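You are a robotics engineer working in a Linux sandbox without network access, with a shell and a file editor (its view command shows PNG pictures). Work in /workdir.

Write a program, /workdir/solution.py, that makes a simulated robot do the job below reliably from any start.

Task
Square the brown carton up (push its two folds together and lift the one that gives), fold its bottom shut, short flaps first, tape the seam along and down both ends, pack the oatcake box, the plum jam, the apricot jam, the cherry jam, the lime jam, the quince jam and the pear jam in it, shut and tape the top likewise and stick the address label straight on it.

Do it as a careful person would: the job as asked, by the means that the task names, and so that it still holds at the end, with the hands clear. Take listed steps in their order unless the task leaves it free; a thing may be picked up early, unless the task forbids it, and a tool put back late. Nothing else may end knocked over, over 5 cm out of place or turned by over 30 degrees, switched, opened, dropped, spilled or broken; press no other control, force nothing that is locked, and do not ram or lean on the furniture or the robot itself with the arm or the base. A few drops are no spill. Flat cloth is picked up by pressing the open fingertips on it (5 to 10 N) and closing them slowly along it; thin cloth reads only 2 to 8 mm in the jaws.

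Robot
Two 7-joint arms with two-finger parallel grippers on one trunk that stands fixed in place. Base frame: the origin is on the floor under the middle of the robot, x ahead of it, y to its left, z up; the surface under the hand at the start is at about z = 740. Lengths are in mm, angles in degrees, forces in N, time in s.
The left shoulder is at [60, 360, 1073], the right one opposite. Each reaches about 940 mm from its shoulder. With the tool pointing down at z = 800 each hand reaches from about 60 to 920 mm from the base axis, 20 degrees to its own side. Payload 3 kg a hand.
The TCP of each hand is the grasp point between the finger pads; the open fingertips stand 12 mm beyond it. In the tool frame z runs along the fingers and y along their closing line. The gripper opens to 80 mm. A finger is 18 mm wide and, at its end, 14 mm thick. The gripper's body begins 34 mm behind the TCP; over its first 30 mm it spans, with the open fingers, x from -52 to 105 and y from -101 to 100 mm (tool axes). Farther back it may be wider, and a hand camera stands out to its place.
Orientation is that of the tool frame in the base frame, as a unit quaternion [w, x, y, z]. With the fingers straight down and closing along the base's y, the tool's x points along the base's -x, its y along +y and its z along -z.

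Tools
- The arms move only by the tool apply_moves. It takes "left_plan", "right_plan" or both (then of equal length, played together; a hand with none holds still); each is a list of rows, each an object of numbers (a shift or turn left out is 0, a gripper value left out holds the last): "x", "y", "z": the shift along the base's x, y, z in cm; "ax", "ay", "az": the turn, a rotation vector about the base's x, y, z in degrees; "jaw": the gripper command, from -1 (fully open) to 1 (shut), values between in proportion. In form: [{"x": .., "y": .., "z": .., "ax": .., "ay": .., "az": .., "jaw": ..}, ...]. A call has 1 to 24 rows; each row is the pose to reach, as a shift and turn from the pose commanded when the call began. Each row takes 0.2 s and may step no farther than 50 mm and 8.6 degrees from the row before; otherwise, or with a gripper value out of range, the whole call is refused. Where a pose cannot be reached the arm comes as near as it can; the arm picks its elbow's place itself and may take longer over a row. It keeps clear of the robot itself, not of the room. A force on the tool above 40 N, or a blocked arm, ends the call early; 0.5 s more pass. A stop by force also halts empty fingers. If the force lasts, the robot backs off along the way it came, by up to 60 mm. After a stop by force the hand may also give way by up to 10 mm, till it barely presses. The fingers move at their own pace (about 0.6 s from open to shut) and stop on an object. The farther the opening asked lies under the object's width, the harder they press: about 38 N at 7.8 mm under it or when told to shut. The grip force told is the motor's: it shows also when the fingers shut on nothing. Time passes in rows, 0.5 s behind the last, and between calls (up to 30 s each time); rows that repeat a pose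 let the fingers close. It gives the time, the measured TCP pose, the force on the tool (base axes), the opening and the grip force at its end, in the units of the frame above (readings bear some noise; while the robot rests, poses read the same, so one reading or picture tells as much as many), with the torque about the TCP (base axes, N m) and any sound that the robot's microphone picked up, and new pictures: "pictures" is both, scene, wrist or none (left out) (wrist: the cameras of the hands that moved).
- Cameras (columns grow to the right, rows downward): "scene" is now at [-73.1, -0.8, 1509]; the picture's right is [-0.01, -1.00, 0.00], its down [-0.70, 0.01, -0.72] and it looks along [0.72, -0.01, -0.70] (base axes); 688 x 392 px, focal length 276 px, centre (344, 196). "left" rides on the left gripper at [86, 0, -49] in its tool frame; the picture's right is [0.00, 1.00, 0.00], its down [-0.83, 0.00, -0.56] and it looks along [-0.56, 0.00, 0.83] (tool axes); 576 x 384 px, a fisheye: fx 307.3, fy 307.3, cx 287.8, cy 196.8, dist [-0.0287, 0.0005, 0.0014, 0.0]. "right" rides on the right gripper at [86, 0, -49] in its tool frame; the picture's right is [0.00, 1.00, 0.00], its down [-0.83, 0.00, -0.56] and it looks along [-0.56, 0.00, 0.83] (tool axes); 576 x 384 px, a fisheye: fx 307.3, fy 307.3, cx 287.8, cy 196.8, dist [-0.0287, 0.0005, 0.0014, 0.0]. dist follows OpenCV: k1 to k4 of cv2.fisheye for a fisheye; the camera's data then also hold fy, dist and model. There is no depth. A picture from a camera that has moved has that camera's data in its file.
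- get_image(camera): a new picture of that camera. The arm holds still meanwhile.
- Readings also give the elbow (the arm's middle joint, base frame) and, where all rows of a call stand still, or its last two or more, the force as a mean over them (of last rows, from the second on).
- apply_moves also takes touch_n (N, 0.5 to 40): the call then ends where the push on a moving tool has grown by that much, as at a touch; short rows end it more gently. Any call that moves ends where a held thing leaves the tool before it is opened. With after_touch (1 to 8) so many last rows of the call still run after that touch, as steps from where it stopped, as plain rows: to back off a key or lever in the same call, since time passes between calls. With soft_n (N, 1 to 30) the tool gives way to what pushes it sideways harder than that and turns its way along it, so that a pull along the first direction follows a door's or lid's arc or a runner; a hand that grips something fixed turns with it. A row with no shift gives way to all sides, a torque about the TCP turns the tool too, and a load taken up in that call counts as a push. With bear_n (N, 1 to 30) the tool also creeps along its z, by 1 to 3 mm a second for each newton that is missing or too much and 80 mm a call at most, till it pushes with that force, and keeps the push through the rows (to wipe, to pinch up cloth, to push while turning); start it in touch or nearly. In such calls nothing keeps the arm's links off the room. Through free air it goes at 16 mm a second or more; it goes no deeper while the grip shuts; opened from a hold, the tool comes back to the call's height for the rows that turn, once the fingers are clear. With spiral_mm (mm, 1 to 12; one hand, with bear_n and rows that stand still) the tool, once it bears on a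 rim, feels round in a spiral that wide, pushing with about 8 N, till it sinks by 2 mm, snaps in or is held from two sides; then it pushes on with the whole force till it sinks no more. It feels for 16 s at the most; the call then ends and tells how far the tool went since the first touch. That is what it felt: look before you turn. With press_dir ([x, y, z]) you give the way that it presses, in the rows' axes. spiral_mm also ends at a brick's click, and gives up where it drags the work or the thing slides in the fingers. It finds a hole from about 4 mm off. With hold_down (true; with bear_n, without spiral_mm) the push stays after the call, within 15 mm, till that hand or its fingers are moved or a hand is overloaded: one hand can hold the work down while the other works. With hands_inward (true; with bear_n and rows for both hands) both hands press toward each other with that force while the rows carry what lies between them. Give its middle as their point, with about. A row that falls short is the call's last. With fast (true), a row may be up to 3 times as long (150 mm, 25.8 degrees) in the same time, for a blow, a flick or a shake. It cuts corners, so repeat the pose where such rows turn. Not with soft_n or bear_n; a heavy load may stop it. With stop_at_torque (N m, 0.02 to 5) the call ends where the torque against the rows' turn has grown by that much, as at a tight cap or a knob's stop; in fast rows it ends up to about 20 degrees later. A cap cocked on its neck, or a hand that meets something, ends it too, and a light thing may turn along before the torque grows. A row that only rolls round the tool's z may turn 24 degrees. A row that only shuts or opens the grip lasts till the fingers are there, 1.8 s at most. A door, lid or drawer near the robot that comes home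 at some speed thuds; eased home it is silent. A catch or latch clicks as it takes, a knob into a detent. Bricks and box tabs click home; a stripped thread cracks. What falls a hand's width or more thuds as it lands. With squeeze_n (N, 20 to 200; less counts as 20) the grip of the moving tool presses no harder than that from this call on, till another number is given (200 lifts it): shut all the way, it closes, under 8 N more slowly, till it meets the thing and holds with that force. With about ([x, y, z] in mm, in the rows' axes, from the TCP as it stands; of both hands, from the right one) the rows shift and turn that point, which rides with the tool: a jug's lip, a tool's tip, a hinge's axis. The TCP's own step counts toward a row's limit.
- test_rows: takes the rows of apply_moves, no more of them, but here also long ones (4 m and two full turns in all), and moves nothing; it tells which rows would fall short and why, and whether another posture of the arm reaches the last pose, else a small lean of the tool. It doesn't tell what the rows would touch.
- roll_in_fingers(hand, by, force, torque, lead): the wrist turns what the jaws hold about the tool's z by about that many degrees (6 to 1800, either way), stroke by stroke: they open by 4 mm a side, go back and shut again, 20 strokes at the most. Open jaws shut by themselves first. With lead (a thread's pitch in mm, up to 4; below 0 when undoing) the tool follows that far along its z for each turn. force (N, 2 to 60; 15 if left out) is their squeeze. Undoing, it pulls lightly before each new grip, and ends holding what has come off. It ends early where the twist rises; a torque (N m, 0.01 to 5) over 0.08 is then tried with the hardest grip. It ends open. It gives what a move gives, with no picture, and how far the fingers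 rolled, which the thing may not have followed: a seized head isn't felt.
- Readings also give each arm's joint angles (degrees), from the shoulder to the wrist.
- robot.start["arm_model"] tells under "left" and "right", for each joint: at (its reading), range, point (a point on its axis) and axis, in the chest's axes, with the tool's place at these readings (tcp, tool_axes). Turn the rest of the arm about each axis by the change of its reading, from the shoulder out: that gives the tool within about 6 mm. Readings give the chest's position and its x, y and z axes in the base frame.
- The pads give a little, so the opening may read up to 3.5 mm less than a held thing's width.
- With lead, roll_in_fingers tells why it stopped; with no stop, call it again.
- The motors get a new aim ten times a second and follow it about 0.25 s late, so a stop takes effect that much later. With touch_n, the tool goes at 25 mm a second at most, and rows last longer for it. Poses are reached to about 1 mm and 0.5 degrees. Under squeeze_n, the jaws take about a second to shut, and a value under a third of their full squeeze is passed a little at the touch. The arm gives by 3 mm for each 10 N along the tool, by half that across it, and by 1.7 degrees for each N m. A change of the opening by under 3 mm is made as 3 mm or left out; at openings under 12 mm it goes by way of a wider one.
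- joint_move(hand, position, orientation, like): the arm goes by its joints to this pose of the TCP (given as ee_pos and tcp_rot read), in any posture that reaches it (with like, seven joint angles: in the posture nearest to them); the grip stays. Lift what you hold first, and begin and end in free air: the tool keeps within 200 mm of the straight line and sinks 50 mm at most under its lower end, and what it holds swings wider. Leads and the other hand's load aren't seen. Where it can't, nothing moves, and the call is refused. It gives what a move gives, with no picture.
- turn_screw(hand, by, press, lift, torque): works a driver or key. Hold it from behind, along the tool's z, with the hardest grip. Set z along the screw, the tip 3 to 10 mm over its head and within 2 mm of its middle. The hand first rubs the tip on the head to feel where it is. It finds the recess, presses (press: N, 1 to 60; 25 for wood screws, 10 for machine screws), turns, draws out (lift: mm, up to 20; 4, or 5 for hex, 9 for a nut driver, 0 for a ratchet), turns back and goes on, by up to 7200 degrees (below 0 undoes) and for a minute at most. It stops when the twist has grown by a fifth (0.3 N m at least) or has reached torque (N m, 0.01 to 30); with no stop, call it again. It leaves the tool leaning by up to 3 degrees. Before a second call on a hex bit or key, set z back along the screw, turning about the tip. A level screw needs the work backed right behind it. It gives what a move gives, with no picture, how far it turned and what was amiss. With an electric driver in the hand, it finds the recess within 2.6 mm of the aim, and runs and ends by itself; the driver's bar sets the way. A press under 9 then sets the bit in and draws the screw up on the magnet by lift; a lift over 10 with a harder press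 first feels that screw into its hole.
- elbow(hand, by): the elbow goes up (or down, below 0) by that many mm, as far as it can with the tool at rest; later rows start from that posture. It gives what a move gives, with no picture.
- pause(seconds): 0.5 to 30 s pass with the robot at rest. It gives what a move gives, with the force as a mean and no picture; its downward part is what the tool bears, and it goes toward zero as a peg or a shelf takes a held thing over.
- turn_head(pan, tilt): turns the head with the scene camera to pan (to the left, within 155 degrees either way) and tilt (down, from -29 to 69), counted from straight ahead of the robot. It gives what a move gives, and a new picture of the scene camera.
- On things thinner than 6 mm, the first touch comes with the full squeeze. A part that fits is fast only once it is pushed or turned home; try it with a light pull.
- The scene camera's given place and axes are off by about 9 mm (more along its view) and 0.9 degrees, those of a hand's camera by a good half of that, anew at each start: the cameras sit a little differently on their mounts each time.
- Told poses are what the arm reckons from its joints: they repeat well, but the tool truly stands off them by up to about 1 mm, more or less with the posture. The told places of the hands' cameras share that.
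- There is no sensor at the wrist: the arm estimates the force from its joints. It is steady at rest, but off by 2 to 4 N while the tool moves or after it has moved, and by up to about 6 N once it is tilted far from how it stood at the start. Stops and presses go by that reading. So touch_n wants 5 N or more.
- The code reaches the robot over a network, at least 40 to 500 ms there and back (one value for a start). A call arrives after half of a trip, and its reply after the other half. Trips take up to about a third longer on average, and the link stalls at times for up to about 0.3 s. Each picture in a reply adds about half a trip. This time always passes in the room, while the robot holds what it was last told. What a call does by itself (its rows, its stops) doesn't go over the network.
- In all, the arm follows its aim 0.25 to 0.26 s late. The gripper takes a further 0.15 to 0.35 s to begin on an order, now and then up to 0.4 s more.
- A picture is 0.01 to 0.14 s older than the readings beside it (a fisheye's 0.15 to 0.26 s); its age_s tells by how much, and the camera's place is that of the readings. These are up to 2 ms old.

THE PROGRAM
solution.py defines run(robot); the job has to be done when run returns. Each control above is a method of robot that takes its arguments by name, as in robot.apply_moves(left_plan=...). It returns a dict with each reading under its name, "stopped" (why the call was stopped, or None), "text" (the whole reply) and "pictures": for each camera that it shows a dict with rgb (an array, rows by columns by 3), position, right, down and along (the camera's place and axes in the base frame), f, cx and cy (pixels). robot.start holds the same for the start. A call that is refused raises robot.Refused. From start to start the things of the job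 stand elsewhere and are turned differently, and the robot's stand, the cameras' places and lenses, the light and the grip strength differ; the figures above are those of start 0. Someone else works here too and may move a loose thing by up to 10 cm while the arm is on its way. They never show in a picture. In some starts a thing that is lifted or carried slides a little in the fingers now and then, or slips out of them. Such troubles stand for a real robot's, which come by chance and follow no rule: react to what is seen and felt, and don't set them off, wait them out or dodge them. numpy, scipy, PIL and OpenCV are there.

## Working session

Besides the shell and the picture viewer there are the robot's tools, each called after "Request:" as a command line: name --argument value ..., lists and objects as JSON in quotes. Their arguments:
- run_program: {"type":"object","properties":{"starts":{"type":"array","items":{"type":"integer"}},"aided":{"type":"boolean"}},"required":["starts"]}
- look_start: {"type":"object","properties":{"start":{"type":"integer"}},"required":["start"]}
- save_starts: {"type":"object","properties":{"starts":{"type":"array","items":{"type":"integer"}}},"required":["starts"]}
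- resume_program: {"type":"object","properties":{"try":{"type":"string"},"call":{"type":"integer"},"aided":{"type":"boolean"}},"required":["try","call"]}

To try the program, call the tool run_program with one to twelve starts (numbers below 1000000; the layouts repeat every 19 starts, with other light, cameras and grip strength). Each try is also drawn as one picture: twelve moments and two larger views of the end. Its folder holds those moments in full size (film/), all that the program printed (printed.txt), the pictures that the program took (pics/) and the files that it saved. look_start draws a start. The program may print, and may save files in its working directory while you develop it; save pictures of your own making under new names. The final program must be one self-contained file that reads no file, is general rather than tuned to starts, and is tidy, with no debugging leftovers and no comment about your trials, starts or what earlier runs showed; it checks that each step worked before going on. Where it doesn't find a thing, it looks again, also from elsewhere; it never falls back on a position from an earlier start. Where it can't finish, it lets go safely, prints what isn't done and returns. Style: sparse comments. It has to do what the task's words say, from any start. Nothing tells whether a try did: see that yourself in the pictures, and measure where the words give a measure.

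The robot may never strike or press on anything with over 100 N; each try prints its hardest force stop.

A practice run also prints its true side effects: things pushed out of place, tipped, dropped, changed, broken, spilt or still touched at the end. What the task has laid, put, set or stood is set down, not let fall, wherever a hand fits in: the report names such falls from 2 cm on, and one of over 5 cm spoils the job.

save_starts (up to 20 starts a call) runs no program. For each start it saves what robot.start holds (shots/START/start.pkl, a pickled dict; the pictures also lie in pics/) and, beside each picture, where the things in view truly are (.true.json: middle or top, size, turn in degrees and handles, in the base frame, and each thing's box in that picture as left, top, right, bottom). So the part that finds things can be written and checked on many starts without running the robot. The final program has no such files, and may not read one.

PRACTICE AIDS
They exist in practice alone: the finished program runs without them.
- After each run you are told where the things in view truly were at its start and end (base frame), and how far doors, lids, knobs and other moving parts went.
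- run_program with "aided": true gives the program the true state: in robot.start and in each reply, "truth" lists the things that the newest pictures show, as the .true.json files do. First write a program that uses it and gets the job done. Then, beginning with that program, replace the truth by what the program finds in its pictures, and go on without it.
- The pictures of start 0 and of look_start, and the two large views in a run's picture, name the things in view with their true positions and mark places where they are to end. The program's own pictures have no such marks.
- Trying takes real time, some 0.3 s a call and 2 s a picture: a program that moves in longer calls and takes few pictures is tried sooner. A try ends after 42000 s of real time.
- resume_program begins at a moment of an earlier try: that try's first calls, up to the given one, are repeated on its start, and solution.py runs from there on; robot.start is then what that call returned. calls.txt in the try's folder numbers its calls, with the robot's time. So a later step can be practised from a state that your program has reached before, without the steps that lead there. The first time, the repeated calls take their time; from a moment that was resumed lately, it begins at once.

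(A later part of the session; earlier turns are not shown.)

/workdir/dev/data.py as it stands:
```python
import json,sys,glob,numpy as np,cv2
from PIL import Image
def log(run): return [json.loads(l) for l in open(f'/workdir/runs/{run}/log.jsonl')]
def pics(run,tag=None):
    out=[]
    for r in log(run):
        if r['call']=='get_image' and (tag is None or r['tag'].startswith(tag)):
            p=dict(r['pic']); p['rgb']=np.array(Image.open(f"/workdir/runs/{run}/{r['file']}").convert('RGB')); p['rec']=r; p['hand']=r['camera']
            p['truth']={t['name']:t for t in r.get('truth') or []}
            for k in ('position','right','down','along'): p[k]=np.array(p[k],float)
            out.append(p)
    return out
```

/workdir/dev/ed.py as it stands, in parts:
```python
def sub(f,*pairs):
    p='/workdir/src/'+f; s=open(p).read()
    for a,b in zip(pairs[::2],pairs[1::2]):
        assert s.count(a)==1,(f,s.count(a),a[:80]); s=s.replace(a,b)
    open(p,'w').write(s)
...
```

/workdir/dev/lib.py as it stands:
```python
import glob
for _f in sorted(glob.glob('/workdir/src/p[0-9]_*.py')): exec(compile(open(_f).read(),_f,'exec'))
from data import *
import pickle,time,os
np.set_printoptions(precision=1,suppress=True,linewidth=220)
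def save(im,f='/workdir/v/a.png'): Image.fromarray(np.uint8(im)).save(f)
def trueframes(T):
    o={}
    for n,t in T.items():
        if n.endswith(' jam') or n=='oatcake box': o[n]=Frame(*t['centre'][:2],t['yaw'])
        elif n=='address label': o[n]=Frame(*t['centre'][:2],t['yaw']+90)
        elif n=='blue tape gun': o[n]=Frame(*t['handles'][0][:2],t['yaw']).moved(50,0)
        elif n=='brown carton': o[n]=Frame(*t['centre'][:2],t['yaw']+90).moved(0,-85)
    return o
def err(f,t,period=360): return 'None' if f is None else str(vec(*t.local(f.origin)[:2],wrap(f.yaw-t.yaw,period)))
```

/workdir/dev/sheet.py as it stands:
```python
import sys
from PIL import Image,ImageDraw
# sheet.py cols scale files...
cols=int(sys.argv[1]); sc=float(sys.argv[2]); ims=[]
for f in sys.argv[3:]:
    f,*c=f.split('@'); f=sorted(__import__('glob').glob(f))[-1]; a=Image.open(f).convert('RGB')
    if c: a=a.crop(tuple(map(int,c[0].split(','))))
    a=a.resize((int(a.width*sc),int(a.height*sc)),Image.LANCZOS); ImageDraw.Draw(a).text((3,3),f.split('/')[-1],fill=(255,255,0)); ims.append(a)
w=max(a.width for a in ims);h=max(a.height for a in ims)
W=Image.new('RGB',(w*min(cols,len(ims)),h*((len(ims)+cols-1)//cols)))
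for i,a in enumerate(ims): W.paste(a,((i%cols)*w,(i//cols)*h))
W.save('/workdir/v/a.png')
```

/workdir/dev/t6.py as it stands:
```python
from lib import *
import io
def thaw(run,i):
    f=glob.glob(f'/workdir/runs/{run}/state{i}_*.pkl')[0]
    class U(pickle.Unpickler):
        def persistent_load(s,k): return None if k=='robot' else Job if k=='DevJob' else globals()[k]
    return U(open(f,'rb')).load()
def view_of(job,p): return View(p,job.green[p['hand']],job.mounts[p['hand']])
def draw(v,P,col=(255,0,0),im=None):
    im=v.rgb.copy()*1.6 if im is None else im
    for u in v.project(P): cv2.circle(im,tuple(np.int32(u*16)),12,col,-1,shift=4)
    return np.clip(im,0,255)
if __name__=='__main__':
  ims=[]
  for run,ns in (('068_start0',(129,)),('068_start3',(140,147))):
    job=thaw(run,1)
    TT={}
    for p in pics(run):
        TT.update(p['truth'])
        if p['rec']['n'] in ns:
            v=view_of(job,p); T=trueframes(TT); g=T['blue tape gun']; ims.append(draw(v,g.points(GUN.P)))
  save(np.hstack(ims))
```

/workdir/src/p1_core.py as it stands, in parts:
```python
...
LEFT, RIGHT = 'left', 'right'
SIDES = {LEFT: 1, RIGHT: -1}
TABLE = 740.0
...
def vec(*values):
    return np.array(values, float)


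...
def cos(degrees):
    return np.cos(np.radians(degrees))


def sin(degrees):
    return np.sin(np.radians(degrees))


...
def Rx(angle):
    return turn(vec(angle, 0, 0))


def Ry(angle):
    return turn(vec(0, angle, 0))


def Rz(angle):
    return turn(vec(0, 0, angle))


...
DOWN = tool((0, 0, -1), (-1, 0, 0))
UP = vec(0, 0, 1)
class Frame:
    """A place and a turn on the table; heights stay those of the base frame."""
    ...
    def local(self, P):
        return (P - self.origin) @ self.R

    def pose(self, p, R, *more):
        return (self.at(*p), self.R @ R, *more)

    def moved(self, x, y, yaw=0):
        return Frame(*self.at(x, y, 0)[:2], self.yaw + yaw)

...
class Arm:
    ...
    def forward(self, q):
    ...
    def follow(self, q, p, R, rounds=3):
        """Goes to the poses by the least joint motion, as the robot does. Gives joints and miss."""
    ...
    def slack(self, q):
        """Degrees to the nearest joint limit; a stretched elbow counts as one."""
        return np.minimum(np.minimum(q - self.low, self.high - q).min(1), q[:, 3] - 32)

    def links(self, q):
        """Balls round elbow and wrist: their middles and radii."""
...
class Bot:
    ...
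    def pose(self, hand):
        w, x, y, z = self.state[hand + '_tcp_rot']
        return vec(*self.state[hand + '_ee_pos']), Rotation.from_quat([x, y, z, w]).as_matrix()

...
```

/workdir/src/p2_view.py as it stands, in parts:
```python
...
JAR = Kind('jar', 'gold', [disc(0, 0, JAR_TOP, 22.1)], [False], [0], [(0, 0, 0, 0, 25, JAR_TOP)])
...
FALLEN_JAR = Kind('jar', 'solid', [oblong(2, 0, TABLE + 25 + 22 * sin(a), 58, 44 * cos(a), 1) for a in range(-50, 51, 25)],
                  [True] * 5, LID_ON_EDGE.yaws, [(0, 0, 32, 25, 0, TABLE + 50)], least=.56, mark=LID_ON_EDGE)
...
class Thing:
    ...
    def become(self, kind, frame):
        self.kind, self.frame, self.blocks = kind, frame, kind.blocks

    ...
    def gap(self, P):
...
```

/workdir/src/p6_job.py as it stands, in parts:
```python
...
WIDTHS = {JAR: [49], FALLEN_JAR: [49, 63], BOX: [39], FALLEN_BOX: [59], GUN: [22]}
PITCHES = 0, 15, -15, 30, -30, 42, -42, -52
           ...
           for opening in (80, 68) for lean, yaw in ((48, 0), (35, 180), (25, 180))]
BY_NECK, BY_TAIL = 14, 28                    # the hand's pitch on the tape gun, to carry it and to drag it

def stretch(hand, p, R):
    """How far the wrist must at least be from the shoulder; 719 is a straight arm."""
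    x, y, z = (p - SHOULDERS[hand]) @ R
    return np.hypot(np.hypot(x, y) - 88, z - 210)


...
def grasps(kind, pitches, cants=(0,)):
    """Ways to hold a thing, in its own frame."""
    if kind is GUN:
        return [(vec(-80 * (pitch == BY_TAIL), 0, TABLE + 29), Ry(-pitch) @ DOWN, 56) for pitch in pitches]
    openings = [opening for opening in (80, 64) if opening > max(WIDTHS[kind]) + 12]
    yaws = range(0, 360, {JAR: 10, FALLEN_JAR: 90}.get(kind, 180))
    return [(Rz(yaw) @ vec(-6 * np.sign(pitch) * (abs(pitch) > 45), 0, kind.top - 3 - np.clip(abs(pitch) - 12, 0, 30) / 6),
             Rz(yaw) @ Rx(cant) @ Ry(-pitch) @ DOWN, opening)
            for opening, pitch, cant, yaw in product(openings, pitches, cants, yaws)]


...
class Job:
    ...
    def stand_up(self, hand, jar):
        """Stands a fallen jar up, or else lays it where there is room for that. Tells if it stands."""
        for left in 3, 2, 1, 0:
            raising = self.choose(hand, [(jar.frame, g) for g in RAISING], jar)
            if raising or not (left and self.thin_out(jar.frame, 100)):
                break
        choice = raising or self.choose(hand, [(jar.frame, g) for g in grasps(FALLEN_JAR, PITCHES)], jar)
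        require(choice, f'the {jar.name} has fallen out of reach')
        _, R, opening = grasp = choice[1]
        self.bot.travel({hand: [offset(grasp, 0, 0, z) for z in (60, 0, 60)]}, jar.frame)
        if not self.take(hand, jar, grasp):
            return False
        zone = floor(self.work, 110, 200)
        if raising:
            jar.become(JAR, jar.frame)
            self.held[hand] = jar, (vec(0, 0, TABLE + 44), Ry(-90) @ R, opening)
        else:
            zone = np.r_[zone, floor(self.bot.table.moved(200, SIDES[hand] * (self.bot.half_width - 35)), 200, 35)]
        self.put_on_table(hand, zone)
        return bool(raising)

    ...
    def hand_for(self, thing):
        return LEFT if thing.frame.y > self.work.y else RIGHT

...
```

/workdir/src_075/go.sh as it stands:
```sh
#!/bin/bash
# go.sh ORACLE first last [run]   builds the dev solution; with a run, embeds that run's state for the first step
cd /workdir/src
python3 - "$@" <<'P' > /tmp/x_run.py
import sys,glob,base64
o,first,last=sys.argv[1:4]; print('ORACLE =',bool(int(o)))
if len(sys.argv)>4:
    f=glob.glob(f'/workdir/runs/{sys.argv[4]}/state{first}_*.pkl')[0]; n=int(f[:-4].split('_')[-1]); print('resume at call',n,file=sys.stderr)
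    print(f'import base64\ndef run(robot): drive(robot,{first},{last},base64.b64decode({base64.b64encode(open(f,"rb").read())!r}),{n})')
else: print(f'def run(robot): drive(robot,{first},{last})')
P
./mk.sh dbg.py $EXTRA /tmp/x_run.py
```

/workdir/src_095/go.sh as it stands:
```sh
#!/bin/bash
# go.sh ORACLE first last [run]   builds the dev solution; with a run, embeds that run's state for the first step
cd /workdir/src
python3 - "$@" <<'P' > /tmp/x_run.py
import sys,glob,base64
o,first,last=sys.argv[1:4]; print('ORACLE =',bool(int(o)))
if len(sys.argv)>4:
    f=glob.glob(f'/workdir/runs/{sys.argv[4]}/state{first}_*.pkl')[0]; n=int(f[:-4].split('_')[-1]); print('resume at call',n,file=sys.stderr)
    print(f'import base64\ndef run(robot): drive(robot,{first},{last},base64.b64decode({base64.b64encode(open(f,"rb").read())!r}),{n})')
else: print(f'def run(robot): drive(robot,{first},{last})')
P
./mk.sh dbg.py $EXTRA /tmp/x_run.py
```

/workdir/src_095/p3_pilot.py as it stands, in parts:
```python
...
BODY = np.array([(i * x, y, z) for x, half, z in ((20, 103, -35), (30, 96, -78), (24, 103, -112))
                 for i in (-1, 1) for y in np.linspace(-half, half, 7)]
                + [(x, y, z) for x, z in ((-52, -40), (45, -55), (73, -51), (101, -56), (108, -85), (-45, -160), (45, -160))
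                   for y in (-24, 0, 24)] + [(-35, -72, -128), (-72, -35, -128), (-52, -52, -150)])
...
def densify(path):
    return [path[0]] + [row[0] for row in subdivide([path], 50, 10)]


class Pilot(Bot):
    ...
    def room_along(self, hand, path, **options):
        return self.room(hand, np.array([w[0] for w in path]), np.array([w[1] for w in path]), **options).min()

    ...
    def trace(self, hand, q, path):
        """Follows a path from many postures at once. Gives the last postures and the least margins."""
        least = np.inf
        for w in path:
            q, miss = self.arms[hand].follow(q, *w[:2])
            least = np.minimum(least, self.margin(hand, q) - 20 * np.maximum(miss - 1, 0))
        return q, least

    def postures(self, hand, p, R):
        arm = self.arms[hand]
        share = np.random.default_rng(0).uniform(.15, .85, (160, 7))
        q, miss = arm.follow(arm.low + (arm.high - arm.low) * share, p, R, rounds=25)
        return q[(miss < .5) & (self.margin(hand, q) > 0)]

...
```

```bash
cd /workdir/dev; cat t58.py | head -30; grep -n "def explain" -A22 fakejob.py; sed -n 200,300p ../src/p1_core.py
```

```text
from t6 import *
run='095_start53'
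job=thaw(run,5); bot=job.bot
rs={r['n']:r for r in map(json.loads,open(f'/workdir/runs/{run}/log.jsonl')) if 'right_ee_pos' in r}
job.carton.frame=Frame(671.9,-59.5,-10.6); job.carton.blocks=bounds(BOTTOM_UP([86,84,42,44])); bot.things.remove(job.gun)
print(bot.table.x,bot.table.y,bot.table.yaw,bot.half_width)
for n in 213,214:
    bot.state=rs[n]; bot.aim={h:bot.pose(h) for h in SIDES}
    legs=hold_legs(1,HIGH_RIM); path=[job.carton.frame.pose(*w) for w in sum(legs,[])]
    w=bot.plan(LEFT,path); print(n,bot.joints(LEFT),round(w.margin,1),round(w.plain,1),len(w.arc),len(w.postures))
    Q=bot.postures(LEFT,*path[0][:2]); print(len(Q), np.sort(bot.trace(LEFT,Q,densify(path))[1])[::-1][:8])
    q=bot.joints(LEFT)[None]
    fl=bot.flight(LEFT,bot.aim[LEFT],path[0],18)
    for i,wp in enumerate(densify([bot.aim[LEFT]]+fl+path)):
        q,miss=bot.arms[LEFT].follow(q,*wp[:2]); P,radii=bot.arms[LEFT].links(q)
        if n==214: print(i,wp[0],q[0],miss.round(1),bot.margin(LEFT,q).round(1),(np.minimum(bot.gap(P),P[...,2]-TABLE)-radii)[0], bot.arms[LEFT].slack(q))
36:def explain(b,hand,path,skip=None):
37-    m,_,top,entry,_,Q=b.plan(hand,path,None); onward=densify([entry]+path); Q=b.postures(hand,*entry[:2]); o=f'{hand} plan {m:.0f} from {b.aim[hand][0]} q {b.joints(hand)} entry {entry[0]} room {b.room_along(hand,[top]+swing(hand,top,entry)):.0f} n={len(Q)}'
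38-    if len(Q):
39-        M=b.trace(hand,Q,onward)[1]; q=Q[M.argmax()]; o+=f' best {M.max():.0f} {q}'; w=[]
40-        for i,x in enumerate(onward): q,miss=b.arms[hand].follow(q[None],*x[:2]); q=q[0]; w.append((why(b,hand,q,skip)[::-1],i,round(miss[0])))
41-        o+=f' {min(w)} of {len(onward)} miss {max(x[2] for x in w)}'
42-    return o
43-_travel=Pilot.travel
44-def travel(b,paths,frame=BASE,like=None,detour=False,skip=None):
45-    try: return _travel(b,paths,frame,like,detour)
46-    except Trouble as e:
47-        raise Trouble(str(e)+''.join('\n      '+explain(b,h,[frame.pose(*w) for w in p],skip) for h,p in paths.items()))
48-Pilot.travel=travel
49-_choose=Job.choose
50-def choose(s,hand,options,thing):
51-    c=_choose(s,hand,options,thing)
52-    if c is None and len(options)<=4:
53-        for f,g in options[:2]:
54-            p,R,o=f.pose(*g)
55-            s.robot.warn.insert(0,f"CHOOSE {thing.name} room{s.bot.room_along(hand,[(p+UP*z,R) for z in (0,20,50,100)],opening=o,skip=thing):.0f} stretch{norm(p-210*R[:,2]-SHOULDERS[hand]):.0f} "+explain(s.bot,hand,[f.pose(*offset(g,0,0,z)) for z in (45,0,45)]))
56-    return c
57-FakeJob.choose=choose
58-if os.environ.get('V'):
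            rows.append([(old[0] + d * share, turn(r * share) @ old[1], *w[2:])
                         for old, (d, r), w in zip(last, moves, goals)])
        last = goals
    return rows


class Bot:
    """Moves the hands through waypoints."""

    def __init__(self, robot):
        self.robot, self.state = robot, robot.start
        self.aim = {h: self.pose(h) for h in SIDES}
        self.opening = {h: self.width(h) for h in SIDES}

    def pose(self, hand):
        w, x, y, z = self.state[hand + '_tcp_rot']
        return vec(*self.state[hand + '_ee_pos']), Rotation.from_quat([x, y, z, w]).as_matrix()

    def joints(self, hand):
        return vec(*self.state[hand + '_joint angles'])

    def force(self, hand):
        return vec(*self.state[hand + '_contact_force'])

    def width(self, hand):
        return self.state[hand + '_gripper_width']

    def squeeze(self, hand):
        return self.state[hand + '_finger_force']

    def play(self, paths, frame=BASE, step=40, degrees=7, rest=0, **options):
        """Plays a path for each hand, together, and rests some rows at the end."""
        count = max(map(len, paths.values()))
        rows = subdivide([[(*self.aim[h], self.opening[h])] + [frame.pose(*w) for w in (path + path[-1:] * count)[:count]]
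                          for h, path in paths.items()], step, degrees)
        rows += rows[-1:] * rest
        for part in np.array_split(np.arange(len(rows)), -(-len(rows) // 24)):
            self.send(dict(zip(paths, zip(*(rows[i] for i in part)))), options)

    def send(self, rows, options):
        for h in rows:
            p0, R0 = self.aim[h]
            options = {**options, h + '_plan': [
                dict(zip(('x', 'y', 'z', 'ax', 'ay', 'az', 'jaw'),
                         map(float, (*(p - p0) / 10, *rotvec(R @ R0.T), np.clip(1 - w / 40, -1, 1)))))
                for p, R, w in rows[h]]}
        self.state = self.robot.apply_moves(**options)
        short = 'out of reach' in self.state['text']
        for h in rows:
            self.aim[h] = self.pose(h) if self.state['stopped'] or short else rows[h][-1][:2]
            self.opening[h] = rows[h][-1][2]
        self.check_stop()
        if short and max(norm(self.pose(h)[0] - rows[h][-1][0]) for h in rows) > 8:
            raise Trouble('a pose is out of reach')

    def rest(self):
        """Lets the arms come to rest in free air. A stop leaves their aim unsure; now it is where they stand."""
        self.state = self.robot.pause(seconds=.5)
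        self.aim = {h: self.pose(h) for h in SIDES}

    def check_stop(self):
        why = self.state['stopped']
        if why:
            raise Slipped('a thing slipped out of the fingers') if 'left the tool' in why else Stopped(why.split(';')[0])

    def shift(self, shifts, frame=BASE, **options):
        """Moves hands by one or more offsets from where they are aimed."""
        self.play({h: [(self.aim[h][0] + frame.R @ d, self.aim[h][1]) for d in np.atleast_2d(ds)]
                   for h, ds in shifts.items()}, **options)

    def grip(self, hand, opening, **options):
        self.play({hand: [(*self.aim[hand], opening)]}, rest=1, **options)
        return self.width(hand)

    def feel(self, hand, places, newtons=7):
        """Goes slowly to one or more places, and tells whether a touch ended the move."""
        try:
            self.play({hand: [(p, self.aim[hand][1]) for p in np.atleast_2d(places)]}, step=5, touch_n=newtons)
        except Stopped:
            return True
        return False

    def press(self, hands, push, newtons, stiffness, reach):
        """Creeps along each hand's way till push() reads this force. Gives the distance gone."""
        gone = 0
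        for _ in range(6):
            step = np.clip((newtons - push()) / stiffness, max(-4, -reach - gone), min(4, reach - gone))
            if abs(newtons - push()) < max(2, newtons / 7) or abs(step) < .2:
                break
            self.shift({h: way * step for h, way in hands.items()}, step=3, rest=2)
            gone += step
        return gone

    def reposture(self, hand, p, R, like):
        x, y, z, w = Rotation.from_matrix(R).as_quat()
        self.state = self.robot.joint_move(hand=hand, position=[float(v) for v in p], like=[float(v) for v in like],
                                           orientation=[float(v) for v in (w, x, y, z)])
        self.aim[hand] = self.pose(hand)
        self.check_stop()
```

```bash
cd /workdir/dev; sed -n 22,35p fakejob.py; cat > t75.py <<'E'
from t6 import *
def why(b,hand,q):
    P,radii=b.arms[hand].links(q[None]); g=(b.gap(P)-radii)[0]; t=(P[...,2]-TABLE-radii)[0]
    c=[(g.min(),'gap%d'%g.argmin()),(t.min(),'tab%d'%t.argmin()),(3*b.arms[hand].slack(q[None])[0],'slack')]
    m=min(c); return '%s %.0f'%(m[1],m[0])
for run,name,f in (('099_start57','cherry jam',Frame(742,577,0)),('099_start60','quince jam',Frame(745,-609,6)),('099_start60','plum jam',Frame(779,539,126)),('099_start61','cherry jam',Frame(657,605,36))):
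    job=thaw(run,1); bot=job.bot; rs=[r for r in log(run) if 'right_ee_pos' in r]; bot.state=rs[-1]; bot.aim={h:bot.pose(h) for h in SIDES}
    jar=[t for t in job.goods if t.name==name][0]; jar.become(FALLEN_JAR,f); hand=job.hand_for(jar)
    print(run,name,'wall',round(bot.half_width+15-abs(bot.table.local(f.origin)[1])),'table yaw',round(bot.table.yaw))
    out=[]
    for pitch,cant,yaw in product((0,15,-15,30,-30,42,-42,-52,-60,52),(0,-12,12,-24,24),(0,90,180,270)):
        g=(Rz(yaw)@vec(-6*np.sign(pitch)*(abs(pitch)>45),0,TABLE+22+4*(abs(cant)>0)),Rz(yaw)@Rx(cant)@Ry(-pitch)@DOWN,80)
        p,R,o=f.pose(*g)
        room=min(bot.room_along(hand,[(p+UP*z,R) for z in (0,20,50,100)],opening=o,skip=jar),(p+BODY@R.T)[:,2].min()-TABLE-10)
        if room>-6:
            Q=bot.postures(hand,p+UP*45,R); M=bot.trace(hand,Q,densify([(p+UP*z,R) for z in (45,0,45)]))[1] if len(Q) else np.array([-99])
            out.append((min(room,M.max()),pitch,cant,yaw,round(room),round(stretch(hand,p,R)),round(M.max()),why(bot,hand,bot.arms[hand].follow(Q[M.argmax()][None],p,R)[0][0]) if len(Q) else ''))
    for o in sorted(out,reverse=True)[:7]: print('   ',o[1:])
E
OMP_NUM_THREADS=1 python3 t75.py
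```

```text
        b.things=[s.box,s.label,s.gun,s.carton]+jars; s.goods=[s.box]+jars; s.settle()
    def refind(s,thing,*a,**k):
        if thing.kind is LABEL and s.bot.opening[LEFT]==0: return False
        s.robot.target=thing
        for h in SIDES: s.robot.minw[h]={JAR:49,BOX:39,GUN:22,FALLEN_BOX:59}.get(thing.kind,0)
        return True
    def look_over(s): s.bot.travel({h:[(vec(40,k*310,1050),DOWN,80)] for h,k in SIDES.items()},s.bot.table)
    def fit_carton(s,shape,angles,choices=()): return s.carton.frame,angles,1
    def find_stuck_label(s): s.inspect(TOP_UP,SHUT); return s.carton.frame.moved(44,30,90 if s.n%2 else -90)
    def put_on_table(s,*a,**k): s.puts=getattr(s,'puts',0)+1; return Job.put_on_table(s,*a,**k)
def why(b,hand,q,skip):
    P,r=b.arms[hand].links(q[None]); o={'slack%d'%np.minimum(q-b.arms[hand].low,b.arms[hand].high-q).argmin():3*b.arms[hand].slack(q[None])[0],'trunk':np.hypot(P[0,:,0],P[0,:,1]).min()-190,'table':(P[0,:,2]-TABLE-r).min(),'wall':((b.half_width+15-abs(b.table.local(P)[0,:,1]))-r).min()}
    for t in [t for t in b.things if t is not skip]: g=t.gap(P)[0]-r; o[t.name+str(g.argmin())]=g.min()
    k=min(o,key=o.get); return k,round(o[k])
099_start57 cherry jam wall 23 table yaw 0
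    (30, 12, 90, -2, 652, 46, 'gap5 46')
    (30, 0, 90, -2, 618, 46, 'gap5 46')
    (30, -12, 90, -2, 588, 49, 'gap5 49')
    (-52, 0, 270, -4, 621, 48, 'gap6 48')
    (-52, 12, 270, -5, 599, 53, 'gap6 53')
    (-52, -12, 270, -5, 645, 49, 'gap6 49')
099_start60 quince jam wall 21 table yaw 0
    (-52, 0, 90, -4, 613, 66, 'tab4 66')
    (-52, 12, 90, -5, 635, 71, 'gap6 71')
    (-52, -12, 90, -5, 593, 59, 'gap5 59')
    (30, -12, 270, -5, 650, 51, 'gap5 51')
099_start60 plum jam wall 61 table yaw 0
    (30, -12, 0, 7, 677, 29, 'slack 29')
    (-30, 12, 180, 7, 677, 64, 'gap4 64')
    (-42, 12, 180, 6, 704, 53, 'gap5 53')
    (30, 0, 0, 1, 709, 31, 'slack 31')
    (15, -24, 0, 0, 619, 52, 'gap5 52')
    (-15, 24, 180, 0, 619, 57, 'gap5 57')
    (-30, 0, 180, -1, 709, 43, 'slack 43')
099_start61 cherry jam wall 45 table yaw 0
    (-42, 12, 270, -2, 593, 56, 'gap4 56')
    (-52, 0, 270, -4, 643, 38, 'gap6 38')
    (-52, 12, 270, -5, 618, 39, 'gap6 39')
    (-52, -12, 270, -5, 669, 38, 'gap6 38')
```

```bash
cd /workdir/dev; cat > t76.py <<'E'
from t6 import *
import sys
job=thaw('099_start57',1); bot=job.bot; rs=[r for r in log('099_start57') if 'right_ee_pos' in r]; bot.state=rs[-1]; bot.aim={h:bot.pose(h) for h in SIDES}
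bot.things=[job.label,job.gun,job.carton]
def S(pitches,cants,d,z,op=(80,)): return [(Rz(yaw)@vec(-d*np.sign(pitch),0,TABLE+z),Rz(yaw)@Rx(cant)@Ry(-pitch)@DOWN,o) for pitch,cant,yaw in product(pitches,cants,range(0,360,90)) for o in op if o==80 or yaw%180==0]
sets={'now':grasps(FALLEN_JAR,PITCHES),'a':S((0,20,-20,35,-35,-50),(0,12,-12,24,-24),8,27),'b':S((0,20,-20,35,-35,-50),(0,12,-12,24,-24),8,27,(80,62)),'c':S((0,20,-20,35,-35,-50),(0,15,-15,30,-30),10,29,(80,62)),'d':S((0,20,-20,35,-35,-50),(0,12,-12,24,-24,36,-36),10,29,(80,62))}
for wall in (23,35,50,65,85):
  print('wall',wall)
  for name,G in sets.items():
    o=''
    for yaw in range(0,181,10):
        if 25*abs(cos(yaw))+32*abs(sin(yaw))>wall+3: o+='   .'; continue
        f=bot.table.moved(170,bot.half_width+15-wall,yaw); best=-99
        for g in G:
            p,R,op=f.pose(*g)
            room=min(bot.room_along(LEFT,[(p+UP*z,R) for z in (0,20)],opening=op),(p+BODY@R.T)[:,2].min()-TABLE-10)
            if stretch(LEFT,p,R)<712: best=max(best,room)
        o+='%4.0f'%best
    print('%5s'%name,o)
E
OMP_NUM_THREADS=1 python3 t76.py
```

```text
wall 23
  now   -2   .   .   .   .   .   .   .   .   .   .   .   .   .   .   .   .   .  -2
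    a    5   .   .   .   .   .   .   .   .   .   .   .   .   .   .   .   .   .   5
    b    5   .   .   .   .   .   .   .   .   .   .   .   .   .   .   .   .   .   5
    c    7   .   .   .   .   .   .   .   .   .   .   .   .   .   .   .   .   .   7
    d    7   .   .   .   .   .   .   .   .   .   .   .   .   .   .   .   .   .   7
wall 35
  now    7   6  -0  -9   .   .   .   .   6   7   6   .   .   .   .  -9  -0   6   7
    a    8   6   5   2   .   .   .   .   6   8   6   .   .   .   .   2   5   6   8
    b    8   6   5   2   .   .   .   .   6   8   6   .   .   .   .   2   5   6   8
    c   10   9   7   4   .   .   .   .   9  10   9   .   .   .   .   4   7   9  10
    d   10   8   7   4   .   .   .   .   8  10   8   .   .   .   .   4   7   8  10
wall 50
  now   10   7   7   2  -9  -9   2   7   7  10   7   7   2  -9  -9   2   7   7  10
    a   23  21  19  12   1   1  12  19  21  23  21  19  12   1   1  12  19  21  23
    b   23  21  19  12   1   1  12  19  21  23  21  19  12   1   1  12  19  21  23
    c   25  21  18   9   3   3   9  18  21  25  21  18   9   3   3   9  18  21  25
    d   25  23  21  14   2   2  14  21  23  25  23  21  14   2   2  14  21  23  25
wall 65
  now   25  22  19   7   2   2   7  19  22  25  22  19   7   2   2   7  19  22  25
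    a   35  34  31  20  12  12  20  31  34  35  34  31  20  12  12  20  31  34  35
    b   35  34  31  20  12  12  20  31  34  35  34  31  20  12  12  20  31  34  35
    c   37  36  33  18  10  10  18  33  36  37  36  33  18  10  10  18  33  36  37
    d   37  36  33  22  14  14  22  33  36  37  36  33  22  14  14  22  33  36  37
wall 85
  now   39  39  39  25  18  18  25  39  39  39  39  39  25  18  18  25  39  39  39
    a   35  35  35  35  21  21  35  35  35  35  35  35  35  21  21  35  35  35  35
    b   35  35  35  35  21  21  35  35  35  35  35  35  35  21  21  35  35  35  35
    c   37  37  37  36  22  22  36  37  37  37  37  37  36  22  22  36  37  37  37
    d   37  37  37  36  23  23  36  37  37  37  37  37  36  23  23  36  37  37  37
```

```bash
cd /workdir/dev; cat > e.py <<'E'
from ed import *
sub('p6_job.py',
"""BY_NECK, BY_TAIL""","""SHIFTING = [(Rz(yaw) @ vec(-10 * np.sign(pitch), 0, TABLE + 29), Rz(yaw) @ Rx(cant) @ Ry(-pitch) @ DOWN, 80)
            for pitch, cant, yaw in product((0, 20, -20, 35, -35, -50), (0, 12, -12), range(0, 360, 90))]
BY_NECK, BY_TAIL""",
"if opening > max(WIDTHS[kind]) + 12]","if opening > WIDTHS[kind][0] + 12]",
"    yaws = range(0, 360, {JAR: 10, FALLEN_JAR: 90}.get(kind, 180))\n","    yaws = range(0, 360, 10 if kind is JAR else 180)\n",
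"for g in grasps(FALLEN_JAR, PITCHES)]","for g in SHIFTING]")
E
python3 e.py; grep -n "SHIFTING" ../src/p6_job.py; cd ../src; EXTRA=x_fall.py ./go.sh 0 0 99
```

```text
18:SHIFTING = [(Rz(yaw) @ vec(-10 * np.sign(pitch), 0, TABLE + 29), Rz(yaw) @ Rx(cant) @ Ry(-pitch) @ DOWN, 80)
272:        choice = raising or self.choose(hand, [(jar.frame, g) for g in SHIFTING], jar)
```

Request:
run_program --starts '[57,60,61]' --aided true

```text
start 57: the program ran to its end; ended at 325 s after 158 calls; force stops 0; side effects: parcel jar is still touched; picture: runs/100_start57/film.png
truly, at the start (base frame, mm): oatcake box middle [719.0, 250.0, 770.0], turned 57.0 degrees; brown carton inside top [675.0, 70.0, 828.0], turned -90.0 degrees; plum jam middle [765.0, 368.0, 772.0], turned 77.0 degrees; apricot jam middle [563.0, 234.0, 772.0], turned 22.0 degrees; cherry jam middle [625.0, 432.0, 772.0], turned -41.0 degrees; lime jam middle [599.0, -341.0, 772.0], turned 100.0 degrees; quince jam middle [593.0, -466.0, 772.0], turned -20.0 degrees; pear jam middle [690.0, -287.0, 772.0], turned -75.0 degrees; address label middle [845.0, 295.0, 815.0], turned -90.0 degrees; brown carton back bottom flap middle [626.0, -100.0, 752.0], turned to 0.0 degrees (shut 90.0, open 0.0); brown carton back wall middle [720.0, -100.0, 752.0], turned to 178.0 degrees (shut 90.0, open 0.0); brown carton left bottom flap middle [630.0, 105.0, 749.0], turned to 0.0 degrees (shut 90.0, open 0.0); brown carton front bottom flap middle [626.0, 70.0, 742.0], turned to 0.0 degrees (shut 90.0, open 0.0); brown carton back top flap middle [814.0, -100.0, 752.0], turned to 0.0 degrees (shut 90.0, open 0.0); brown carton left wall middle [720.0, 105.0, 749.0], turned to 2.0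 degrees (shut 90.0, open 0.0)
truly, at the end (base frame, mm): brown carton middle [720.0, 70.0, 742.0], turned -90.0 degrees; oatcake box middle [719.0, 250.0, 770.0], turned 57.0 degrees; brown carton inside top [675.0, 70.0, 828.0], turned -90.0 degrees; plum jam middle [765.0, 368.0, 772.0], turned 77.0 degrees; apricot jam middle [563.0, 234.0, 772.0], turned 22.0 degrees; cherry jam middle [580.0, 444.0, 832.0], turned -84.0 degrees; lime jam middle [599.0, -341.0, 772.0], turned 100.0 degrees; quince jam middle [583.0, -532.0, 772.0], turned 45.0 degrees; pear jam middle [690.0, -287.0, 772.0], turned -75.0 degrees; address label middle [845.0, 295.0, 815.0], turned -90.0 degrees; label feeder middle [871.0, 295.0, 777.0], turned -90.0 degrees; brown carton right bottom flap middle [630.0, -135.0, 745.0], turned to -0.0 degrees (shut 90.0, open 0.0); brown carton left bottom flap middle [630.0, 105.0, 749.0], turned to 0.0 degrees (shut 90.0, open 0.0); brown carton back bottom flap middle [626.0, -100.0, 752.0], turned to 0.0 degrees (shut 90.0, open 0.0); brown carton left wall middle [720.0, 105.0, 749.0], turned to 2.0 degrees (shut 90.0, open 0.0); brown carton right wall middle [720.0, -135.0, 745.0], turned to 2.0 degrees (shut 90.0, open 0.0)
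truly, parts that move: brown carton back bottom flap turns from 90 (shut) to 0 (open) degrees: 0 at the start, 0 to 0 on the way, 0 at the end; brown carton back wall turns from 90 (shut) to 0 (open) degrees: 178 at the start, 178 to 178 on the way, 178 at the end; brown carton left bottom flap turns from 90 (shut) to 0 (open) degrees: 0 at the start, 0 to 0 on the way, 0 at the end; brown carton front bottom flap turns from 90 (shut) to 0 (open) degrees: 0 at the start, 0 to 0 on the way, 0 at the end; brown carton back top flap turns from 90 (shut) to 0 (open) degrees: 0 at the start, 0 to 0 on the way, 0 at the end; brown carton left wall turns from 90 (shut) to 0 (open) degrees: 2 at the start, 2 to 2 on the way, 2 at the end; brown carton right bottom flap turns from 90 (shut) to 0 (open) degrees: -0 at the start, -0 to -0 on the way, -0 at the end; brown carton left top flap turns from 90 (shut) to 0 (open) degrees: 0 at the start, 0 to 0 on the way, 0 at the end
[583.0, -532.0, 772.0] [ 584. -531.    0.]
roll ok 98 False
roll2 FAIL 158 <lambda>:2057>lay_jar:2051>handle:1459><lambda>:2051>look_for:1313>stand_up:1449>put_on_table:1424>put:1399>travel:783>change_posture:810>reposture:298>check_stop:263 Stopped('stopped (left hand): the arm was blocked')

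start 60: the program ran to its end; ended at 376 s after 183 calls; force stops 0; side effects: none; picture: runs/100_start60/film.png
truly, at the start (base frame, mm): brown carton middle [689.0, 77.0, 742.0], turned -90.0 degrees; oatcake box middle [792.0, 326.0, 770.0], turned 31.0 degrees; brown carton inside top [644.0, 77.0, 828.0], turned -90.0 degrees; plum jam middle [791.0, 431.0, 772.0], turned -152.0 degrees; apricot jam middle [599.0, 344.0, 772.0], turned -104.0 degrees; cherry jam middle [680.0, 261.0, 772.0], turned 135.0 degrees; lime jam middle [598.0, -289.0, 772.0], turned -91.0 degrees; quince jam middle [630.0, -396.0, 772.0], turned -7.0 degrees; pear jam middle [684.0, -254.0, 772.0], turned -79.0 degrees; address label middle [940.0, 268.0, 815.0], turned -81.0 degrees; brown carton back bottom flap middle [595.0, -93.0, 752.0], turned to 0.0 degrees (shut 90.0, open 0.0); brown carton back wall middle [689.0, -93.0, 752.0], turned to 178.0 degrees (shut 90.0, open 0.0); brown carton left bottom flap middle [598.0, 112.0, 749.0], turned to 0.0 degrees (shut 90.0, open 0.0); brown carton left wall middle [688.0, 112.0, 749.0], turned to 2.0 degrees (shut 90.0, open 0.0); brown carton back top flap middle [783.0, -92.0, 752.0], turned to 0.0 degrees (shut 90.0, open 0.0); brown carton front bottom flap middle [595.0, 77.0, 742.0], turned to 0.0 degrees (shut 90.0, open 0.0)
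truly, at the end (base frame, mm): brown carton middle [689.0, 77.0, 742.0], turned -90.0 degrees; oatcake box middle [806.0, 237.0, 770.0], turned 0.0 degrees; brown carton inside top [644.0, 77.0, 828.0], turned -90.0 degrees; plum jam middle [708.0, 355.0, 772.0], turned 75.0 degrees; apricot jam middle [599.0, 344.0, 772.0], turned -104.0 degrees; cherry jam middle [590.0, 261.0, 772.0], turned 165.0 degrees; lime jam middle [598.0, -289.0, 772.0], turned -91.0 degrees; quince jam middle [709.0, -459.0, 772.0], turned 3.0 degrees; pear jam middle [684.0, -254.0, 772.0], turned -79.0 degrees; address label middle [940.0, 268.0, 815.0], turned -81.0 degrees; blue tape gun middle [862.0, -355.0, 769.0], turned -1.0 degrees; brown carton left wall middle [688.0, 112.0, 749.0], turned to 2.0 degrees (shut 90.0, open 0.0); brown carton left bottom flap middle [598.0, 112.0, 749.0], turned to 0.0 degrees (shut 90.0, open 0.0); brown carton right wall middle [689.0, -128.0, 745.0], turned to 2.0 degrees (shut 90.0, open 0.0); brown carton right bottom flap middle [599.0, -128.0, 745.0], turned to -0.0 degrees (shut 90.0, open 0.0); brown carton left top flap middle [778.0, 113.0, 749.0], turned to 0.0 degrees (shut 90.0, open 0.0)
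truly, parts that move: brown carton back bottom flap turns from 90 (shut) to 0 (open) degrees: 0 at the start, 0 to 0 on the way, 0 at the end; brown carton back wall turns from 90 (shut) to 0 (open) degrees: 178 at the start, 178 to 178 on the way, 178 at the end; brown carton left bottom flap turns from 90 (shut) to 0 (open) degrees: 0 at the start, 0 to 0 on the way, 0 at the end; brown carton left wall turns from 90 (shut) to 0 (open) degrees: 2 at the start, 2 to 2 on the way, 2 at the end; brown carton back top flap turns from 90 (shut) to 0 (open) degrees: 0 at the start, 0 to 0 on the way, 0 at the end; brown carton front bottom flap turns from 90 (shut) to 0 (open) degrees: 0 at the start, 0 to 0 on the way, 0 at the end; brown carton left top flap turns from 90 (shut) to 0 (open) degrees: 0 at the start, 0 to 0 on the way, 0 at the end; brown carton right bottom flap turns from 90 (shut) to 0 (open) degrees: -0 at the start, -0 to -0 on the way, -0 at the end
[709.0, -459.0, 772.0] [ 709. -459.    0.]
roll ok 94 False
[708.0, 355.0, 772.0] [709. 357.   0.]
roll2 ok 183 False

start 61: the program ran to its end; ended at 413 s after 198 calls; force stops 0; side effects: none; picture: runs/100_start61/film.png
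truly, at the start (base frame, mm): oatcake box middle [758.0, 281.0, 770.0], turned -168.0 degrees; brown carton inside top [675.0, 120.0, 828.0], turned -90.0 degrees; plum jam middle [640.0, 406.0, 772.0], turned 178.0 degrees; apricot jam middle [551.0, 381.0, 772.0], turned 174.0 degrees; cherry jam middle [608.0, 544.0, 772.0], turned 68.0 degrees; lime jam middle [584.0, -194.0, 772.0], turned 36.0 degrees; quince jam middle [609.0, -327.0, 772.0], turned -90.0 degrees; pear jam middle [786.0, -193.0, 772.0], turned -55.0 degrees; address label middle [825.0, 399.0, 815.0], turned -84.0 degrees; brown carton right bottom flap middle [630.0, -85.0, 745.0], turned to -0.0 degrees (shut 90.0, open 0.0); brown carton back bottom flap middle [626.0, -50.0, 752.0], turned to 0.0 degrees (shut 90.0, open 0.0); brown carton left bottom flap middle [630.0, 155.0, 749.0], turned to 0.0 degrees (shut 90.0, open 0.0); brown carton back wall middle [720.0, -50.0, 752.0], turned to 178.0 degrees (shut 90.0, open 0.0); brown carton front bottom flap middle [626.0, 120.0, 742.0], turned to 0.0 degrees (shut 90.0, open 0.0); brown carton back top flap middle [814.0, -50.0, 752.0], turned to 0.0 degrees (shut 90.0, open 0.0); brown carton left wall middle [720.0, 155.0, 749.0], turned to 2.0 degrees (shut 90.0, open 0.0)
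truly, at the end (base frame, mm): brown carton middle [720.0, 120.0, 742.0], turned -90.0 degrees; oatcake box middle [758.0, 281.0, 770.0], turned -168.0 degrees; brown carton inside top [675.0, 120.0, 828.0], turned -90.0 degrees; plum jam middle [600.0, 504.0, 772.0], turned 175.0 degrees; apricot jam middle [696.0, 516.0, 772.0], turned 174.0 degrees; cherry jam middle [588.0, 384.0, 772.0], turned 66.0 degrees; lime jam middle [584.0, -194.0, 772.0], turned 36.0 degrees; quince jam middle [590.0, -335.0, 772.0], turned 165.0 degrees; pear jam middle [786.0, -193.0, 772.0], turned -55.0 degrees; address label middle [825.0, 399.0, 815.0], turned -84.0 degrees; brown carton left bottom flap middle [630.0, 155.0, 749.0], turned to 0.0 degrees (shut 90.0, open 0.0); brown carton right bottom flap middle [630.0, -85.0, 745.0], turned to -0.0 degrees (shut 90.0, open 0.0); brown carton front bottom flap middle [626.0, 120.0, 742.0], turned to 0.0 degrees (shut 90.0, open 0.0); brown carton left wall middle [720.0, 155.0, 749.0], turned to 2.0 degrees (shut 90.0, open 0.0); brown carton back bottom flap middle [626.0, -50.0, 752.0], turned to 0.0 degrees (shut 90.0, open 0.0); label feeder middle [851.0, 402.0, 777.0], turned -84.0 degrees
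truly, parts that move: brown carton right bottom flap turns from 90 (shut) to 0 (open) degrees: -0 at the start, -0 to -0 on the way, -0 at the end; brown carton back bottom flap turns from 90 (shut) to 0 (open) degrees: 0 at the start, 0 to 0 on the way, 0 at the end; brown carton left bottom flap turns from 90 (shut) to 0 (open) degrees: 0 at the start, 0 to 0 on the way, 0 at the end; brown carton back wall turns from 90 (shut) to 0 (open) degrees: 178 at the start, 178 to 178 on the way, 178 at the end; brown carton front bottom flap turns from 90 (shut) to 0 (open) degrees: 0 at the start, 0 to 0 on the way, 0 at the end; brown carton back top flap turns from 90 (shut) to 0 (open) degrees: 0 at the start, 0 to 0 on the way, 0 at the end; brown carton left wall turns from 90 (shut) to 0 (open) degrees: 2 at the start, 2 to 2 on the way, 2 at the end; brown carton left top flap turns from 90 (shut) to 0 (open) degrees: 0 at the start, 0 to 0 on the way, 0 at the end
[590.0, -335.0, 772.0] [ 589. -337.    0.]
roll ok 76 False
[588.0, 384.0, 772.0] [589. 383.   0.]
roll2 ok 198 False
```

```bash
cd /workdir/dev; python3 lg.py 100_start57 146 158 | cut -c1-330; python3 - <<'E'
from data import *
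for r in log('100_start57'):
    if r['n']>=155 and 'left_joint angles' in r: print(r['n'],r['left_joint angles'],r['left_elbow'],r['left_ee_pos'],r['left_contact_force'],r['note'][:400])
E
tail -3 ../runs/100_start57/calls.txt | cut -c1-500; ls ../runs/100_start57/film
```

```text
146 apply look_at:1305>travel:792>play:237 l[522 369 1039]F[0 -1 -1]w80 r[535 -381 961]F[-2 0 0]w80 
147 pause look_at:1306>look:1231>rest:257 l[522 369 1039]F[-1 -1 -1]w80 r[535 -381 961]F[-2 -1 0]w80 
148 get_i look_for:1311>look_at:1306>look:1232  
148 FALLEN cherry jam True (638, 349, 198) true [640.0, 350.0, 765.0] scores [0.93, 0.54]
149 apply look_at:1305>travel:792>play:237 l[638 349 959]F[-2 0 0]w80 r[535 -381 961]F[-2 0 0]w80 
150 pause look_at:1306>look:1231>rest:257 l[638 349 960]F[-2 1 0]w80 r[535 -381 961]F[-2 0 0]w80 
151 get_i look_for:1313>look_at:1306>look:1232  
151 FALLEN cherry jam True (638, 350, 204) true [640.0, 350.0, 765.0] scores [0.94, 0.46]
152 apply stand_up:1440>travel:792>play:237 l[628 346 826]F[0 0 -1]w80 r[534 -381 961]F[-2 0 0]w80 
153 apply stand_up:1441>take:1382>play:237 l[628 346 796]F[1 -1 0]w80 r[534 -381 961]F[-2 -1 0]w80 
154 apply take:1383>feel:277>play:237 l[628 346 765]F[1 -2 -2]w80 r[535 -381 961]F[-2 -1 0]w80 
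155 apply take:1383>grip:271>play:237 l[628 346 765]F[1 -2 -2]w49 r[535 -381 961]F[-1 -1 0]w80 
156 apply take:1392>shift:267>play:237 l[627 347 853]F[1 0 -3]w49 r[535 -381 961]F[-2 0 0]w80 
157 apply travel:783>change_posture:807>play:237 l[627 346 893]F[1 -1 -5]w49 r[535 -381 961]F[-1 -1 0]w80 
158 joint travel:783>change_posture:810>reposture:295 l[576 439 844]F[-1 -3 -4]w49 r[535 -381 961]F[-1 -2 0]w80 the left wrist leant on something, up to 37 N / stopped (left hand): the arm was blocked
155 [28.0, 38.8, -28.5, 131.2, -28.5, -9.1, 61.2] [303.0, 275.1, 1274.1] [627.8, 346.0, 765.4] [1.2, -1.8, -1.6] 
156 [26.7, 23.1, -27.4, 135.7, -29.6, 1.6, 56.6] [248.0, 307.9, 1334.9] [627.3, 346.6, 853.3] [0.6, -0.3, -3.2] 
157 [26.3, 16.5, -26.6, 136.6, -29.1, 7.1, 54.2] [219.9, 321.9, 1354.9] [627.4, 346.3, 893.0] [0.6, -1.2, -4.7] 
158 [10.0, 33.8, -28.2, 109.6, 37.0, 75.2, 15.9] [298.8, 357.9, 1294.8] [576.3, 439.3, 843.7] [-0.6, -3.2, -3.7] the left wrist leant on something, up to 37 N / stopped (left hand): the arm was blocked; the commanded pose is now the measured one
156 320.4 s apply_moves
157 322.5 s apply_moves
158 325.4 s joint_move
00_0s.png
01_16s.png
02_39s.png
03_56s.png
04_80s.png
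05_102s.png
06_125s.png
07_156s.png
08_187s.png
09_225s.png
10_283s.png
11_325s.png
```

```bash
cd /workdir/dev; cat > t77.py <<'E'
from t6 import *
run='100_start57'; job=thaw(run,1); bot=job.bot; R={r['n']:r for r in log(run) if 'left_joint angles' in r}
for n in 157,158:
    q=vec(*R[n]['left_joint angles'])[None]; P,r=bot.arms[LEFT].links(q); p,A,_,_=bot.arms[LEFT].forward(q)
    print(p[0],A[0][:,2],A[0][:,0]); print(np.c_[P[0],r,bot.gap(P)[0]-r,P[0,:,2]-TABLE-r]); B=p[0]+BODY@A[0].T; g=bot.gap(B); print('body',g.min(),B[g.argmin()],BODY[g.argmin()],B[:,2].min())
print([(t.name,t.frame.origin[:2]) for t in bot.things])
E
python3 t77.py; python3 sheet.py 1 1.5 ../runs/100_start57/film/11*
```

```text
[627.4 346.2 893. ] [ 0.4  0.2 -0.9] [-0.8 -0.4 -0.4]
[[ 140.5  320.  1376.    75.   205.   561. ]
 [ 292.7  316.  1394.2   75.   209.   579.2]
 [ 220.9  381.3 1362.7   72.   146.7  550.7]
 [ 219.6  262.3 1347.4   72.   265.7  535.4]
 [ 505.2  410.9 1081.9   60.   129.1  281.9]
 [ 448.4  302.7 1037.4   60.   197.   237.4]
 [ 535.8  304.8 1110.9   58.   237.2  312.9]]
body 101.15934814260217 [531.8 277.6 901.4] [101. -24. -56.] 901.4273035553341
[576.8 439.  843.8] [-0.3 -0.5 -0.8] [-0.5 -0.7  0.6]
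[[ 233.2  329.3 1335.6   75.   195.7  520.6]
 [ 364.3  359.  1346.2   75.   166.   531.2]
 [ 285.4  413.4 1310.9   72.   114.6  498.9]
 [ 313.5  301.  1279.4   72.   227.   467.4]
 [ 541.4  541.6 1051.2   60.    -1.6  251.2]
 [ 627.1  446.1 1072.3   60.    93.9  272.3]
 [ 654.6  552.4 1040.5   58.   -10.4  242.5]]
body 33.057634340319964 [539.9 566.9 921.3] [ -24.  103. -112.] 846.6244449111223
[('oatcake box', array([719.2, 250.8])), ('label', array([845.4, 295.3])), ('tape gun', array([ 794.9, -394. ])), ('flat carton', array([721.7, -14.9])), ('lime jam', array([ 598.3, -339.3])), ('cherry jam', array([626. , 433.6])), ('quince jam', array([ 592.1, -464.2])), ('plum jam', array([766. , 368.7])), ('apricot jam', array([562.6, 235.4])), ('pear jam', array([ 689.6, -285.3]))]
```

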